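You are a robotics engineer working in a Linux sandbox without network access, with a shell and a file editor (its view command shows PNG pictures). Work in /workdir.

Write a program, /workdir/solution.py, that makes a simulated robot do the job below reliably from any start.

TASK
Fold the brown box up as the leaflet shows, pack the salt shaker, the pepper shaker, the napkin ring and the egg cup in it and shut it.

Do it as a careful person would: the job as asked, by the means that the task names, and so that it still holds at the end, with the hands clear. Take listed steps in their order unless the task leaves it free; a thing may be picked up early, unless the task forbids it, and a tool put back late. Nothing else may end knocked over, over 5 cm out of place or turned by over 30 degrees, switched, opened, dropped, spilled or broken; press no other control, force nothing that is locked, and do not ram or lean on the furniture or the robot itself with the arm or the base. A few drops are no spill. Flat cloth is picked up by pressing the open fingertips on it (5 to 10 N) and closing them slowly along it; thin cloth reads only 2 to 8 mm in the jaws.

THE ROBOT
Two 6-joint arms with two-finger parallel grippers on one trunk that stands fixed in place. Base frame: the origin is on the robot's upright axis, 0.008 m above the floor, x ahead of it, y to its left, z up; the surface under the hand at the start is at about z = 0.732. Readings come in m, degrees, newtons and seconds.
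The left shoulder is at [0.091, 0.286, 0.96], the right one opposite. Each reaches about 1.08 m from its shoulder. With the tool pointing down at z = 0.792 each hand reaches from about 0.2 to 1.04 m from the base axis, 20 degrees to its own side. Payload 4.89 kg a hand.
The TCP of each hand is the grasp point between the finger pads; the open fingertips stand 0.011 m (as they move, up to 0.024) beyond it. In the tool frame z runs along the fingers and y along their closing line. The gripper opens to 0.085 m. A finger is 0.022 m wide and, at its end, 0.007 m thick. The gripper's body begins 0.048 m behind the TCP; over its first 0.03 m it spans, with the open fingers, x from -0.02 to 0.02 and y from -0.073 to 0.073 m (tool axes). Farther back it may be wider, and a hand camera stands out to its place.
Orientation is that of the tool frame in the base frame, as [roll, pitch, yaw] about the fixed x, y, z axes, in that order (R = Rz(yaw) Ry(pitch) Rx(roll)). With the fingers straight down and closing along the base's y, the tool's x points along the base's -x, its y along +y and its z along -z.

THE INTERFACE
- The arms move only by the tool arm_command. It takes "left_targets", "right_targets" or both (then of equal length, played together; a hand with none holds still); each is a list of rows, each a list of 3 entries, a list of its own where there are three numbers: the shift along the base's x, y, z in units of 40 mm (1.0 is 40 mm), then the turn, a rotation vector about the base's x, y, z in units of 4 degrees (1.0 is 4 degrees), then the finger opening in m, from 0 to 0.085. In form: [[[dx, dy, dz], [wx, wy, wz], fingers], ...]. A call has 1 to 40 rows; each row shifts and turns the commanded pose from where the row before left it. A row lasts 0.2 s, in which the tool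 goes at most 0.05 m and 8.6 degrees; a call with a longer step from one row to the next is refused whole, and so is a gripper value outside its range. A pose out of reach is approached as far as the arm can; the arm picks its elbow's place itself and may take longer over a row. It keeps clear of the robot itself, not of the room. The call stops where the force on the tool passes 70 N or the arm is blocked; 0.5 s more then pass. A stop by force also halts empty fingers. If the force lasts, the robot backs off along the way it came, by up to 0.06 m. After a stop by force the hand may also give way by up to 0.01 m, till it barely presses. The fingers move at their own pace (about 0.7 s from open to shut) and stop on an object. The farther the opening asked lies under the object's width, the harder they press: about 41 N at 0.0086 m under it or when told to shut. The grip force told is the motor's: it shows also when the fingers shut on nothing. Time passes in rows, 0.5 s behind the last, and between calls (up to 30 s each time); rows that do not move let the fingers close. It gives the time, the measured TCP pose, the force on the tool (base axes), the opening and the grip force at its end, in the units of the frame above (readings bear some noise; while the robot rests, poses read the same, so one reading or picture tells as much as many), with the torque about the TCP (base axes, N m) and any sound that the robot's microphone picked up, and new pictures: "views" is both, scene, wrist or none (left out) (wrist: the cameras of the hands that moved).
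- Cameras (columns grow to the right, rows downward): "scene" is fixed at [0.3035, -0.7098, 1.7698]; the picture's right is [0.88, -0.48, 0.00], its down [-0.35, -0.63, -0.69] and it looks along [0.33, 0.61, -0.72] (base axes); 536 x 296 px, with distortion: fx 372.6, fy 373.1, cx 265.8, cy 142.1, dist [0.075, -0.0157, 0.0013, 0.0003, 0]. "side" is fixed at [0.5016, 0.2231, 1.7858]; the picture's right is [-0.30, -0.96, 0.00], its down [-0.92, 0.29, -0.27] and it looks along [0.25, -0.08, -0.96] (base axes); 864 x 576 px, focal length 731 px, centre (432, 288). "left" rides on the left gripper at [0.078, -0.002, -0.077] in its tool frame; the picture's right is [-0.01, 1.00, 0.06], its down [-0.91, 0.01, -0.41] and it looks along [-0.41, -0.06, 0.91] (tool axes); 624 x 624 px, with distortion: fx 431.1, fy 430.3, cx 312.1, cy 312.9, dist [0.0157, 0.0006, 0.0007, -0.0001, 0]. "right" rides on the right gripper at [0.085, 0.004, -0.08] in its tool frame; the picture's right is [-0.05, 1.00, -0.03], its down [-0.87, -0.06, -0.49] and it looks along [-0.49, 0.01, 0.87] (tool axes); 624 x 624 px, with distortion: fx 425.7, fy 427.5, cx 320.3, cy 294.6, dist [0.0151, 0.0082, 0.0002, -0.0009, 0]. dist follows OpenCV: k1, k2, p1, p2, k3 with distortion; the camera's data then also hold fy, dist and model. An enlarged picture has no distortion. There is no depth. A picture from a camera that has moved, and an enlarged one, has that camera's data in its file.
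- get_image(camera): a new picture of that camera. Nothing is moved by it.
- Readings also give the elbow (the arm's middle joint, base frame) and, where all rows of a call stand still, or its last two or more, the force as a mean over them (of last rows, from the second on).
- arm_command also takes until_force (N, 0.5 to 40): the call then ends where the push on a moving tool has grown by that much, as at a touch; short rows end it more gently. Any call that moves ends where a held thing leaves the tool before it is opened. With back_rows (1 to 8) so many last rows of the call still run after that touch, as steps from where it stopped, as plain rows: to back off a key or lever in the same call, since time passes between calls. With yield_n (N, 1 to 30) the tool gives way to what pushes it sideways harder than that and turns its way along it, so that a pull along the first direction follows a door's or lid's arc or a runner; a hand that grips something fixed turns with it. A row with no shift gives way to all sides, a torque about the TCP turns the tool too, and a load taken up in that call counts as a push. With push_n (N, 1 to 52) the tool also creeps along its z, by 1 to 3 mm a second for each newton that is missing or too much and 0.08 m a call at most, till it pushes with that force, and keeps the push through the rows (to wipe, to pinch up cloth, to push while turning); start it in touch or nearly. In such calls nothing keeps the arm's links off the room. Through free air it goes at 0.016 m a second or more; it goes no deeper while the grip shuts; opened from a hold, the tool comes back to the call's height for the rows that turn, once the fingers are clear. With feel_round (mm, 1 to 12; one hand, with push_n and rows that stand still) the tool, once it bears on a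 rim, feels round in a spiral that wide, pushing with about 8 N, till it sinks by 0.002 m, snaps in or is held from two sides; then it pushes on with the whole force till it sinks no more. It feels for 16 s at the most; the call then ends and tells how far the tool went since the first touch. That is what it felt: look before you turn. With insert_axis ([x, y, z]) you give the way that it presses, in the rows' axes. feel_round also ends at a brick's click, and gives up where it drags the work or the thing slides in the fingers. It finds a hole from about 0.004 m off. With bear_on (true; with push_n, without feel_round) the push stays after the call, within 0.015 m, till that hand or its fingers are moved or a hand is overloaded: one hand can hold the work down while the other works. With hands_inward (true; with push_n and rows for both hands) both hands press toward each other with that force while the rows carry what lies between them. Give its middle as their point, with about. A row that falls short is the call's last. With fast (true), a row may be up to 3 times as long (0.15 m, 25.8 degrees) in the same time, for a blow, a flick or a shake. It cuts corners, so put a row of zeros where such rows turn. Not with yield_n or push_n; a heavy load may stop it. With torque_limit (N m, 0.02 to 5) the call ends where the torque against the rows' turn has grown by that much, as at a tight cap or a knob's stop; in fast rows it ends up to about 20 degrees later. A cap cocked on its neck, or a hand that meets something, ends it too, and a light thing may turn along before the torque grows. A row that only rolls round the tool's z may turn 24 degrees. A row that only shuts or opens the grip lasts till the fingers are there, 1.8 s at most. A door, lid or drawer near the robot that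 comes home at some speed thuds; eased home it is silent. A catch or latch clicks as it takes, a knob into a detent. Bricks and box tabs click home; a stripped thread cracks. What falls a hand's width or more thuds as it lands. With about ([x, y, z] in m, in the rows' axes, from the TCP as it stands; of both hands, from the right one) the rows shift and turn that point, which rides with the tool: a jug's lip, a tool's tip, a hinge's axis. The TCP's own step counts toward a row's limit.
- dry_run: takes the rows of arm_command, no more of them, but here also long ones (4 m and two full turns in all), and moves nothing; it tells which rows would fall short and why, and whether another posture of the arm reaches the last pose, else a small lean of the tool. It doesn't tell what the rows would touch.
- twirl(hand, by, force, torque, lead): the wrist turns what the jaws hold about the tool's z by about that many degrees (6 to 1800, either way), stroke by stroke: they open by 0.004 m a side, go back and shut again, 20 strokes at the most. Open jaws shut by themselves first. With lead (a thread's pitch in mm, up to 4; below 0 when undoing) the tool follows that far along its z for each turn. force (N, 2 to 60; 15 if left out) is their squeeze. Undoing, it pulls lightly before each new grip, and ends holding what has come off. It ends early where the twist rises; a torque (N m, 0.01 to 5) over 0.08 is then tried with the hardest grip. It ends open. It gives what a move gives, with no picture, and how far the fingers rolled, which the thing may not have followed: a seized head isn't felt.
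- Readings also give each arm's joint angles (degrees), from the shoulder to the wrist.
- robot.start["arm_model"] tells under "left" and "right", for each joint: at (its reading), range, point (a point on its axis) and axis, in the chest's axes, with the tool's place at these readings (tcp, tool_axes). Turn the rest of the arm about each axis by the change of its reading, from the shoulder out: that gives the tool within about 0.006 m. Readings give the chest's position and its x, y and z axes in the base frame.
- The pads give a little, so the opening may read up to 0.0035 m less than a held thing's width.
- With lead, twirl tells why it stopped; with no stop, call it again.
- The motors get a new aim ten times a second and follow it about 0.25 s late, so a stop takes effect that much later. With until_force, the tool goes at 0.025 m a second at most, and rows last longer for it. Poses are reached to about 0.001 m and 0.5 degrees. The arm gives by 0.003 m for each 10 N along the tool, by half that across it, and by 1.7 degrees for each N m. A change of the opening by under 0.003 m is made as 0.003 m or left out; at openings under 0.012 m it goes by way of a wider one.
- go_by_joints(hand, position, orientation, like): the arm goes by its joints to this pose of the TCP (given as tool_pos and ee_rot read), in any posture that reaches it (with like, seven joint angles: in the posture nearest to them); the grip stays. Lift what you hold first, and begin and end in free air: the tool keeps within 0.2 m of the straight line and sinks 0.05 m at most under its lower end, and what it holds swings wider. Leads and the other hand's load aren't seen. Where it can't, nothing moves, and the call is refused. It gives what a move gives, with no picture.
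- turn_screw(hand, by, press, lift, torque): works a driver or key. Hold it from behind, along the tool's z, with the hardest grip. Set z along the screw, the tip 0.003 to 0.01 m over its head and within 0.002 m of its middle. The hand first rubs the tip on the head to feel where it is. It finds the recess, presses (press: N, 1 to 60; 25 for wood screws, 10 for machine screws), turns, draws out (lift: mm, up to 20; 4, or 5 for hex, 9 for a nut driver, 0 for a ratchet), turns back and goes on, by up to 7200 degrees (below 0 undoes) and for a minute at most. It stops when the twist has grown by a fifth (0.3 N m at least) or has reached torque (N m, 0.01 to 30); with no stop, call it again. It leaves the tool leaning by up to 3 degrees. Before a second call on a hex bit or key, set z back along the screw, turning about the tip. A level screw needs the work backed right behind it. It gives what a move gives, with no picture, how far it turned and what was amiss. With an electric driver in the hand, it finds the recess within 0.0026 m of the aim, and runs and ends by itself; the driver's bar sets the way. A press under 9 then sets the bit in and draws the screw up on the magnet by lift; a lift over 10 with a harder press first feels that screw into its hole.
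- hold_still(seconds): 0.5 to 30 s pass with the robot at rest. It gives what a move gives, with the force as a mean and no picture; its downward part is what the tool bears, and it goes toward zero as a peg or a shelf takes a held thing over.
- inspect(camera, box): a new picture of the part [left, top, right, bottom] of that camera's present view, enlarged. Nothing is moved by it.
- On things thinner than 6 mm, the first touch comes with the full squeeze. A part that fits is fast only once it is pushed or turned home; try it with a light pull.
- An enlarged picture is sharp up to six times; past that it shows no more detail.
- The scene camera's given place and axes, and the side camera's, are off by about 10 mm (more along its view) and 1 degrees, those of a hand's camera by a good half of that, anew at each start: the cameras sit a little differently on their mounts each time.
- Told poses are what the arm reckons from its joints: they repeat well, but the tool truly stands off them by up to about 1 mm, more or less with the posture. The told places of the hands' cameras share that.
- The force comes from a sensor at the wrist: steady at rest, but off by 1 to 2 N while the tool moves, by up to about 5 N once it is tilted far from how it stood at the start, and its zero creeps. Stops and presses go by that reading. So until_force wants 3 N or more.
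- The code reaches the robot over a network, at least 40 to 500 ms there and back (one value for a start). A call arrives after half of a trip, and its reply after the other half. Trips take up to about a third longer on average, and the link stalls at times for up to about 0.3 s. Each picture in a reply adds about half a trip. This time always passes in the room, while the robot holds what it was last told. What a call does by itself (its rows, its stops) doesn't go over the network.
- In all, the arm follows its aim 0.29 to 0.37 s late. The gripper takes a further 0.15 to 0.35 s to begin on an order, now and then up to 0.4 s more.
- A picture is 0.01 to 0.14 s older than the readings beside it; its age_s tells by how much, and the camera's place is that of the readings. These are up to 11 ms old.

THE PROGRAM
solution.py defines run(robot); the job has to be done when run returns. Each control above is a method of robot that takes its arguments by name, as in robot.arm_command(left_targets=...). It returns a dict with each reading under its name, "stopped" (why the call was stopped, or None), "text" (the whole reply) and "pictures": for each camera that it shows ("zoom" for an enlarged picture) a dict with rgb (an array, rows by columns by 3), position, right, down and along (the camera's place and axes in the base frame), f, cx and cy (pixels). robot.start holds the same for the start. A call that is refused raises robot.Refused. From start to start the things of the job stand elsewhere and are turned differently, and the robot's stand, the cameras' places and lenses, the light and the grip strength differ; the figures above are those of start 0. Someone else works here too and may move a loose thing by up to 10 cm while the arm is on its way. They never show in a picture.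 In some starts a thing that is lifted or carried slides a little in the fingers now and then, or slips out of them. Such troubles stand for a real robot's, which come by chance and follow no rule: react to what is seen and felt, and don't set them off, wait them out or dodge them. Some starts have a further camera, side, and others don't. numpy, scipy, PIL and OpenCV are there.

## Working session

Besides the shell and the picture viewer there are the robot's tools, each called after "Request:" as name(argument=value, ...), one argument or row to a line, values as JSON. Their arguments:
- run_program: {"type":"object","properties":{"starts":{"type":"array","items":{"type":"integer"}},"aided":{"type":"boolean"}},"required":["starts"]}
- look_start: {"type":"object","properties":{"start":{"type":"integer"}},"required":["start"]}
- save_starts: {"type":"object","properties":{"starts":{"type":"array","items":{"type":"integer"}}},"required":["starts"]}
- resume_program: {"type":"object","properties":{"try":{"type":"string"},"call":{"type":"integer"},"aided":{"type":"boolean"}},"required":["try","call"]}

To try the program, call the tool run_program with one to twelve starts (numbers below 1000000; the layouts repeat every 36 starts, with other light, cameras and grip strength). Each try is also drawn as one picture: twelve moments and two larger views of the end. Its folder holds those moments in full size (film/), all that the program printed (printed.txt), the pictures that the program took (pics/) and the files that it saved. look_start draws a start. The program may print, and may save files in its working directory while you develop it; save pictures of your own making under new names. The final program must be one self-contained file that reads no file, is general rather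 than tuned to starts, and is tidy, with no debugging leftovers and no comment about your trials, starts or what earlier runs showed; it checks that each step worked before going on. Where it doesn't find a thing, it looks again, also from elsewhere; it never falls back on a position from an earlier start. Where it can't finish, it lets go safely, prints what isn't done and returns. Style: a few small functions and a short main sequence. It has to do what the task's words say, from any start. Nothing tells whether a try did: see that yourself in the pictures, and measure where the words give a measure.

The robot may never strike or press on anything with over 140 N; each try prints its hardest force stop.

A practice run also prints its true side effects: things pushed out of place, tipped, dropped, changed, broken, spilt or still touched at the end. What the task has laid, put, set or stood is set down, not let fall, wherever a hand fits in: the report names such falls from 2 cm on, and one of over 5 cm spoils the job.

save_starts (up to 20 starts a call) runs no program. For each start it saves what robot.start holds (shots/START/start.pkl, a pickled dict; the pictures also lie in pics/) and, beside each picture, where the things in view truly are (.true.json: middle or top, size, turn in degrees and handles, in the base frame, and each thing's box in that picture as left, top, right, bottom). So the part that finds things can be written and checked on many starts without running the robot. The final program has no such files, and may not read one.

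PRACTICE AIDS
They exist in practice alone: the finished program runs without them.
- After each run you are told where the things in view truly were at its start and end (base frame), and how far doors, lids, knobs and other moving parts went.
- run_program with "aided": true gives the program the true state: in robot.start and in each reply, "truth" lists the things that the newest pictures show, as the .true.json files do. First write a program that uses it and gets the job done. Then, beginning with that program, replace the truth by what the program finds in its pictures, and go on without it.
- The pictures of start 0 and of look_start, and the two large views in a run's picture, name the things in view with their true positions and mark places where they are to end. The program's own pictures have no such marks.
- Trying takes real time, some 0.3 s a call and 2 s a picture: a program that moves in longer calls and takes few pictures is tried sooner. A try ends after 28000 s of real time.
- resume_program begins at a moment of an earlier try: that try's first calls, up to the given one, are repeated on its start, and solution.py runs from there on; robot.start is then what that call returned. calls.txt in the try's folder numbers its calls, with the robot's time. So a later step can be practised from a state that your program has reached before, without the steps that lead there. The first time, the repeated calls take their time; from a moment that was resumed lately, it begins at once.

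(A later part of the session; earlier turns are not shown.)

```bash
cd /workdir && ls && wc -l src/*.py && cat dev/mk.sh && cat dev/wrapper.py
```

```text
dev
pics
runs
shots
solution.py
src
start0
  191 src/a_core.py
  208 src/b_vision.py
  221 src/c_place.py
  300 src/d_fold.py
  235 src/e_pack.py
   29 src/f_main.py
 1184 total
cd /workdir; cat src/*.py > dev/sol.py
import sys; sys.path.insert(0,'/workdir/dev')
import sol
from proxy import wrap
run=wrap(sol.run)
```

```bash
cd /workdir && cat src/a_core.py src/b_vision.py
```

```text
"""Folds a mailer box from its flat blank, packs four table things in it and shuts it.

Lengths are in mm, angles in degrees and forces in N. The box's frame lies on the table under the
middle of its floor, with x toward its front wall.
"""
import re
from collections import Counter, namedtuple
from contextlib import suppress

import cv2
import numpy as np
from scipy import ndimage
from scipy.optimize import least_squares
from scipy.spatial.transform import Rotation

# The blank: card thickness, creases of the floor, and lengths of the panels from their creases.
CARD = 3.2
FLOOR_X, FLOOR_Y, EAR_X, WING_Y = 86.6, 91.5, 83.2, 87
WALL, WALL_TOP, LID, WING, FLAP = 53.1, 6.7, 163, 45, 44.4
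HALF_OUTLINE = [(196.5, 33), (199, 34), (199, 67), (196.5, 68), (196.5, 87), (146.4, 90), (139.7, 90), (139.7, 93),
                (141.8, 94.5), (141.8, 133), (121.8, 143), (83.2, 143), (83.2, 144.8), (-83.2, 144.8), (-83.2, 143),
                (-121.8, 143), (-141.8, 133), (-141.8, 94.5), (-139.6, 93), (-139.6, 87), (-144.6, 87), (-146.6, 96),
                (-152.6, 105), (-161.6, 114), (-174.6, 123), (-194.6, 132), (-278.6, 132), (-296.6, 87), (-302.6, 87),
                (-302.6, 83), (-347, 72)]
BLANK = [np.array([(x, y, 2.7) for x, y in HALF_OUTLINE] + [(x, -y, 2.7) for x, y in HALF_OUTLINE[::-1]])]
RIM = [(-83.2, 92.8), (88.2, 92.8), (88.2, -92.8), (-83.2, -92.8)]
TRAY = [np.array([(*corner, 0.5) for corner in RIM])] + [
    np.array([(*a, 0.5), (*b, 0.5), (*b, 55), (*a, 55)]) for a, b in zip(RIM, RIM[1:] + RIM[:1])]
BEHIND_TRAY = [np.array([(-80, 80, 0), (-365, 80, 0), (-365, -80, 0), (-80, -80, 0)], float)]

Pose = namedtuple("Pose", "tip axes gap")  # middle of the fingertips, tool axes, jaw opening


class Failed(Exception):
    """A step did not work and could not be put right."""


# ---------------------------------------------------------------- geometry

def vec(*values):
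    return np.array(values, float)


def unit(angle):
    return vec(np.cos(np.radians(angle)), np.sin(np.radians(angle)))


def turn(axis, angle):
    return Rotation.from_euler(axis, angle, degrees=True).as_matrix()


def hand(camera, lean=0, toward=0):
    """Tool axes with the fingers down, the camera on one heading and the wrist leant toward another."""
    return turn("z", toward) @ turn("y", lean) @ turn("z", camera - toward) @ np.diag([1.0, -1, -1])


def tip_length(gap):
    """How far the fingertips stand beyond the TCP at this opening."""
    return np.sqrt(57.5 ** 2 - (gap / 2 - 5.7) ** 2) - 33


class Frame:
    """A level frame, given in the robot's base frame."""

    def __init__(self, x=0, y=0, z=0, yaw=0):
        self.origin, self.yaw, self.axes = vec(x, y, z), yaw, turn("z", yaw)

    def out(self, points):
        return np.asarray(points, float) @ self.axes.T + self.origin

    def into(self, points):
        return (points - self.origin) @ self.axes

    def child(self, x, y, yaw=0):
        return Frame(*self.out((x, y, 0)), self.yaw + yaw)

    def pose(self, tip, axes, gap):
        return Pose(self.out(tip), self.axes @ axes, gap)


# ---------------------------------------------------------------- arms

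class Rig:
    """The robot with its newest readings."""

    def __init__(self, robot):
        self.robot, self.state, self.clicked = robot, robot.start, False
        self.left, self.right = self.arms = Arm(self, "left", 1), Arm(self, "right", -1)

    def other(self, arm):
        return self.right if arm is self.left else self.left

    def move(self, paths, step=40, **options):
        """Plays equally long lists of poses, one for each arm; returns whether until_force ended the move."""
        rows, legs = {arm: [] for arm in paths}, []
        for leg, goals in enumerate(zip(*paths.values())):
            count = max(arm.rows_needed(goal, step) for arm, goal in zip(paths, goals))
            legs += [leg] * count
            for arm, goal in zip(paths, goals):
                rows[arm] += arm.rows_to(goal, count)
        for first in range(0, len(legs), 40):
            self.state = self.robot.arm_command(
                **{arm.name + "_targets": rows[arm][first:first + 40] for arm in paths}, **options)
            self.clicked |= "click" in self.state["text"]
            stopped = self.state["stopped"]
            if not stopped:
                continue
            for arm in paths:
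                arm.resync()
            if "left the tool" in stopped:
                row = re.search(r"row (\d+)", stopped)
                leg = legs[:first + (int(row[1]) if row else 40)][-1]
                return self.move({arm: path[leg:] for arm, path in paths.items()}, step, **options)
            if "until_force" not in options:
                raise Failed("a hand ran into something")
            return True
        if "out of reach" in self.state["text"] and any(
                np.linalg.norm(arm.measured().tip - arm.aim.tip) > 8 for arm in paths):
            raise Failed("a hand does not reach where it has to go")
        return False

    def wait(self, seconds):
        self.state = self.robot.hold_still(seconds=seconds)


class Arm:
    """One arm with its commanded pose and what is known of its camera."""

    def __init__(self, rig, name, side):
        self.rig, self.name, self.side = rig, name, side
        self.shoulder = vec(60, 420 * side, 960)
        self.aim = self.measured()
        self.mount_error = np.zeros(7)  # shift, turn and focal scale, in the camera's axes
        self.table_colour, self.card_red = None, None

    def measured(self):
        state = self.rig.state
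        axes = turn("xyz", state[self.name + "_ee_rot"])
        gap = float(np.clip(state[self.name + "_width"] * 1000, 0, 85))
        return Pose(vec(*state[self.name + "_tool_pos"]) * 1000 + axes[:, 2] * tip_length(gap), axes, gap)

    def force(self):
        return vec(*self.rig.state[self.name + "_force"])

    def resync(self):
        tip, axes, gap = self.measured()
        self.aim = Pose(tip + axes[:, 2] * (tip_length(self.aim.gap) - tip_length(gap)), axes, self.aim.gap)

    def rows_needed(self, goal, step):
        angle = np.degrees(Rotation.from_matrix(goal.axes @ self.aim.axes.T).magnitude())
        way = np.linalg.norm(goal.tip - self.aim.tip)
        return int(max(way / step, angle / 8, abs(goal.gap - self.aim.gap) / 25) - 1e-6) + 1

    def rows_to(self, goal, count):
        """Rows that take the fingertips straight to the goal, which becomes the commanded pose."""
        start, self.aim = self.aim, goal
        spin = Rotation.from_matrix(goal.axes @ start.axes.T).as_rotvec()
        along = Rotation.from_rotvec(np.linspace(0, spin, count + 1)).apply(start.axes[:, 2])
        lengths = tip_length(np.linspace(start.gap, goal.gap, count + 1))
        tcp = np.linspace(start.tip, goal.tip, count + 1) - along * lengths[:, None]
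        return [[(shift / 40).tolist(), (np.degrees(spin) / count / 4).tolist(), float(goal.gap) / 1000]
                for shift in np.diff(tcp, axis=0)]

    def go(self, *poses, **options):
        return self.rig.move({self: poses}, **options)

    def shift(self, by, **options):
        return self.go(self.aim._replace(tip=self.aim.tip + by), **options)

    def set_gap(self, gap):
        self.go(*[self.aim._replace(gap=gap)] * 3)
        return self.measured().gap

    def look(self):
        return View(self, self.rig.robot.get_image(camera=self.name)["pictures"][self.name])

    def wrist(self, tip, axes):
        """Where the forearm ends for these fingertip places, and how far that is from the shoulder."""
        centre = tip - 262 * axes[:, 2] - self.shoulder
        heading = (np.arctan2(centre[..., 1], centre[..., 0])
                   + self.side * np.arcsin(134 / np.hypot(centre[..., 0], centre[..., 1])))
        across = np.stack([-np.sin(heading), np.cos(heading), 0 * heading], -1)
        ahead = np.cross(axes[:, 2], across)
        end = centre + self.side * 134 * across - 100 * ahead / np.linalg.norm(ahead, axis=-1, keepdims=True)
        return end + self.shoulder, np.linalg.norm(end, axis=-1)


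def raised(pose, by):
    return pose._replace(tip=pose.tip + (0, 0, by))


# ---------------------------------------------------------------- seeing the table and the box

CELL = 5
GRID = np.stack(np.meshgrid(np.arange(100, 1300, CELL), np.arange(-650, 950, CELL), indexing="ij"), -1).astype(float)


def level(points, z):
    return np.concatenate([points[..., :2], np.full(points.shape[:-1] + (1,), z)], -1)


def lookup(chart, points):
    """Values of a chart over GRID at these places."""
    cells = np.moveaxis((points[..., :2] - GRID[0, 0]) / CELL, -1, 0)
    return ndimage.map_coordinates(chart, cells, order=1, mode="nearest")


class View:
    """A picture of a hand's camera, its colours taken relative to the table's."""

    def __init__(self, arm, picture):
        self.arm, self.picture, self.pose = arm, picture, arm.measured()
        self.axes = np.array([picture[key] for key in ("right", "down", "along")]).T
        self.place = vec(*picture["position"]) * 1000
        red, green, blue = np.log(cv2.GaussianBlur(np.float32(picture["rgb"]), (0, 0), 1.2) + 4).transpose(2, 0, 1)
        colour = np.dstack([red - green, blue - green, green])
        self.colour = (colour - self.table_colour(colour[::4, ::4].reshape(-1, 3))).transpose(2, 0, 1)
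        red, blue, light = self.colour
        self.warmth = np.expm1(red) * np.exp(light)
        self.masks = {"table": (abs(red) < 0.11) & (abs(blue) < 0.13) & (light > -0.7),
                      "card": (red > 0.2) & (red - blue > 0.3) & (blue > -0.42) & (light > -0.75)}

    def thing_mask(self, name):
        """Whole patches of the thing's colour (cream, leaf green, reddish brown, yellow), but for the finger pads."""
        red, blue, light = self.colour
        redness = red / self.arm.card_red
        mask = {"salt shaker": (abs(redness - 0.62) < 0.22) & (blue > -0.1) & (light > -0.1),
                "pepper shaker": (red < 0.15) & (red + blue < -0.25),
                "napkin ring": (red > self.arm.card_red + 0.09) & (blue > -red) & (light < 0.2),
                "egg cup": (redness > 0.7) & (blue < -0.1 - red) & (light > -0.9)}[name]
        labels, _ = ndimage.label(cv2.medianBlur(np.uint8(mask), 5))
        mask = np.uint8(~np.isin(labels, np.r_[0, labels[0], labels[-1], labels[:, 0], labels[:, -1]]))
        tip, axes, gap = self.pose
        for side in (-1, 1):
            pad = [(x, side * (gap / 2 + y), z) for x in (-13, 13) for y in (-1, 8) for z in (-40, 2)]
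            cv2.fillConvexPoly(mask, cv2.convexHull(np.int32(self.project(tip + pad @ axes.T))), 0)
        return mask

    def table_colour(self, colours):
        colours = colours[colours[:, 2] > np.median(colours[:, 2]) - 0.5]
        if self.arm.table_colour is None:
            greenness = -colours[:, 0] - colours[:, 1]
            self.arm.table_colour = np.median(colours[greenness > np.percentile(greenness, 90) - 0.1], 0)
        alike = np.linalg.norm(colours[:, :2] - self.arm.table_colour[:2], axis=1) < 0.1
        return np.median(colours[alike], 0) if alike.sum() > 300 else self.arm.table_colour

    def project(self, points):
        picture, error = self.picture, self.arm.mount_error
        seen = ((points - self.place) @ self.axes + error[:3]) @ turn("xyz", error[3:6]) * (1, 1, 1 + error[6])
        x, y = np.moveaxis(np.clip(seen[..., :2] / np.maximum(seen[..., 2:], 1), -1.2, 1.2), -1, 0)
        k1, k2, p1, p2, k3 = picture.get("dist", np.zeros(5))
        r = x * x + y * y
        gain = 1 + r * (k1 + r * (k2 + r * k3)) + 2 * (p1 * y + p2 * x)
        return np.stack([picture["f"] * (x * gain + p2 * r) + picture["cx"],
                         picture.get("fy", picture["f"]) * (y * gain + p1 * r) + picture["cy"]], -1)

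    def sample(self, image, points):
        """The image's values where these points show, and 0 for those outside it."""
        pixels = np.moveaxis(self.project(points)[..., ::-1], -1, 0)
        return ndimage.map_coordinates(np.float32(image), pixels, order=1)

    def cast(self, points, z):
        """Where the lines of sight through these points meet the height z."""
        return self.place + (points - self.place) * (self.place[2] - z) / (self.place[2] - points[..., 2:])

    def silhouette(self, shape, box, cell):
        """The part of the table that the shape hides, as a square chart centred on the box."""
        half = round(380 / cell)
        chart = np.zeros((2 * half + 1, 2 * half + 1), np.uint8)
        for panel in shape:
            corners = (self.cast(box.out(panel), box.origin[2]) - box.origin)[:, 1::-1] / cell + half
            cv2.fillPoly(chart, [np.int32(corners * 16)], 1, shift=4)
        return chart


def chart_of(views, kind, z):
    """In how many views each cell of GRID shows this kind of surface."""
    return sum(view.sample(view.masks[kind], level(GRID, z)) for view in views)


def find_table(views, z):
    """The frame of the table's near corner at the wall, with x along the wall."""
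    top = ndimage.binary_opening(chart_of(views, "table", z) > 0.5, np.ones((3, 3)))
    labels, _ = ndimage.label(top)
    cells = GRID[top & (np.bincount(labels.ravel())[labels] > 1000)]
    outline = cv2.convexHull(np.float32(cells))[:, 0]
    rim = np.concatenate([np.linspace(a, b, int(np.linalg.norm(b - a) / CELL))
                          for a, b in zip(outline, np.roll(outline, 1, 0))])

    def corner(yaw):
        x, y, _ = Frame(yaw=yaw).into(level(rim, z)).T
        support = np.exp((x.min() - x) / 8).sum() + np.exp((y - y.max()) / 8).sum()
        return support, Frame(z=z, yaw=yaw).child(x.min(), y.max())
    return max(map(corner, np.arange(-30, 30, 0.5)), key=lambda found: found[0])[1]


def search_box(views, shape, near, yaws, table):
    """The pose in which the shape covers the most card and the least bare table."""
    z = near.origin[2]
    x, y, _ = np.moveaxis(table.into(level(GRID, z)), -1, 0)
    votes = np.clip(chart_of(views, "card", z) - chart_of(views, "table", z), -1, 1) * (x > 0) * (y < 0)

    def best_place(yaw):
        outline = views[0].silhouette(shape, Frame(*near.origin, yaw), CELL)
        score = cv2.filter2D(np.float32(votes), -1, np.float32(outline), borderType=cv2.BORDER_CONSTANT)
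        return score.max(), Frame(*GRID.reshape(-1, 2)[score.argmax()], z, yaw)
    return max(map(best_place, yaws), key=lambda found: found[0])[1]


def match_edges(view, shape, box, reach):
    """Points of the shape's outline, the card's edges found near them and their normals in the picture."""
    z = box.origin[2]
    sides = [np.linspace(a, b, int(np.linalg.norm(b - a) / 5) + 2)[1:]
             for panel in shape for a, b in zip(panel, np.roll(panel, 1, 0))]
    points = box.out(np.concatenate([side[:-1] for side in sides]))
    feet = view.cast(points, z)
    along = view.cast(box.out(np.concatenate([side[1:] for side in sides])), z) - feet
    along /= np.linalg.norm(along, axis=1, keepdims=True) + 1e-9
    normals = np.cross(along, (0, 0, 1))
    outline = view.silhouette(shape, box, 1).astype(int)
    behind, ahead = (ndimage.map_coordinates(outline, (feet + d * normals - box.origin)[:, :2].T + 380, order=0)
                     for d in (-3, 3))
    normals *= (behind - ahead)[:, None]
    rays = feet[:, None] + normals[:, None] * np.arange(-reach - 5, reach + 5.1, 0.5)[:, None]
    card, table = (view.sample(view.masks[kind], rays) > 0.5 for kind in ("card", "table"))
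    valid = card[:, :-20] & table[:, 20:]
    fall = -ndimage.gaussian_filter1d(view.sample(view.warmth, rays), 1.5, order=1)
    kept = np.flatnonzero(valid.any(1))
    window = kept[:, None], (fall[:, 10:-10] * valid)[kept].argmax(1)[:, None] + np.arange(5, 16)
    weights = np.maximum(fall[window], 1e-6)[..., None] ** 2
    found = (rays[window] * weights).sum(1) / weights.sum(1)
    pixels = view.project(found)
    across = (view.project(found + along[kept]) - pixels)[:, ::-1] * (1, -1)
    return points[kept], pixels, across / np.linalg.norm(across, axis=1, keepdims=True)


def fit_box(views, shape, box, height_doubt=0.01, mount_doubt=0.001):
    """Lays the shape's outline on the card's edges; with doubts, also finds the table's height and the
    cameras' true mounts. Returns the box and how many points of its outline were matched."""
    arms = list(dict.fromkeys(view.arm for view in views))
    start = np.concatenate([box.origin, [box.yaw]] + [arm.mount_error for arm in arms])
    doubt = vec(50, 50, height_doubt, 20, *np.tile(vec(4, 4, 10, 0.6, 0.6, 0.6, 0.015) * mount_doubt, len(arms)))

    def adopt(change):
        values = start + change * doubt
        for arm, error in zip(arms, values[4:].reshape(-1, 7)):
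            arm.mount_error = error
        return Frame(*values[:4])

    def misses(change):
        trial = adopt(change)
        off = np.concatenate([((view.project(trial.out(box.into(points))) - pixels) * normals).sum(1)
                              for view, (points, pixels, normals) in zip(views, matches)])
        return np.concatenate([change, off / (1 + (4 * off / reach) ** 2) ** 0.25])
    change = np.zeros(len(start))
    for reach in (16, 8, 3):
        matches = [match_edges(view, shape, box, reach) for view in views]
        result = least_squares(misses, change, max_nfev=15)
        change = result.x
        box = adopt(change)
    return box, int((abs(result.fun[len(start):]) < 1.35).sum())


# ---------------------------------------------------------------- seeing the things

THINGS = {"salt shaker": 26, "pepper shaker": 23, "napkin ring": 20, "egg cup": 33}  # heights of their seen middles


def blobs(view, name, z):
    """A chart of how well each cell shows a small patch of the thing's colour."""
    own = view.sample(view.thing_mask(name), level(GRID, z))
    labels, _ = ndimage.label(own > 0.3)
    own *= np.bincount(labels.ravel())[labels] * CELL ** 2 < 5000
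    own = (own + ndimage.grey_closing(own, 7)) / 2
    return ndimage.gaussian_filter(own, 2.5) - ndimage.gaussian_filter(own, 7)


def blob_middle(view, name, middle):
    offsets = level(np.moveaxis(np.mgrid[-32:33, -32:33], 0, -1), 0)
    for _ in range(3):
        own = ndimage.binary_opening(view.sample(view.thing_mask(name), middle + offsets) > 0.5, np.ones((3, 3)))
        own &= np.linalg.norm(offsets, axis=-1) < 32
        if own.sum() > 50:
            hull = cv2.moments(cv2.convexHull(np.float32(offsets[own, :2])))
            middle = middle + vec(hull["m10"], hull["m01"], 0) / hull["m00"]
    return middle


def find_thing(views, name, table_z, likely):
    """The thing's foot, given a chart of how likely each place is, or None if these views do not show it."""
    z = table_z + THINGS[name]
    scores = [blobs(view, name, z) for view in views]
    if name == "napkin ring":  # the gleam inside the egg cup has its colour
        scores = [score * (blobs(view, "egg cup", z) < 0.15) for view, score in zip(views, scores)]
    cell = np.unravel_index((sum(scores) * likely).argmax(), likely.shape)
    found = [blob_middle(view, name, vec(*GRID[cell], z)) for view, score in zip(views, scores) if score[cell] > 0.2]
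    return level(np.median(found, 0), table_z) if found else None
```

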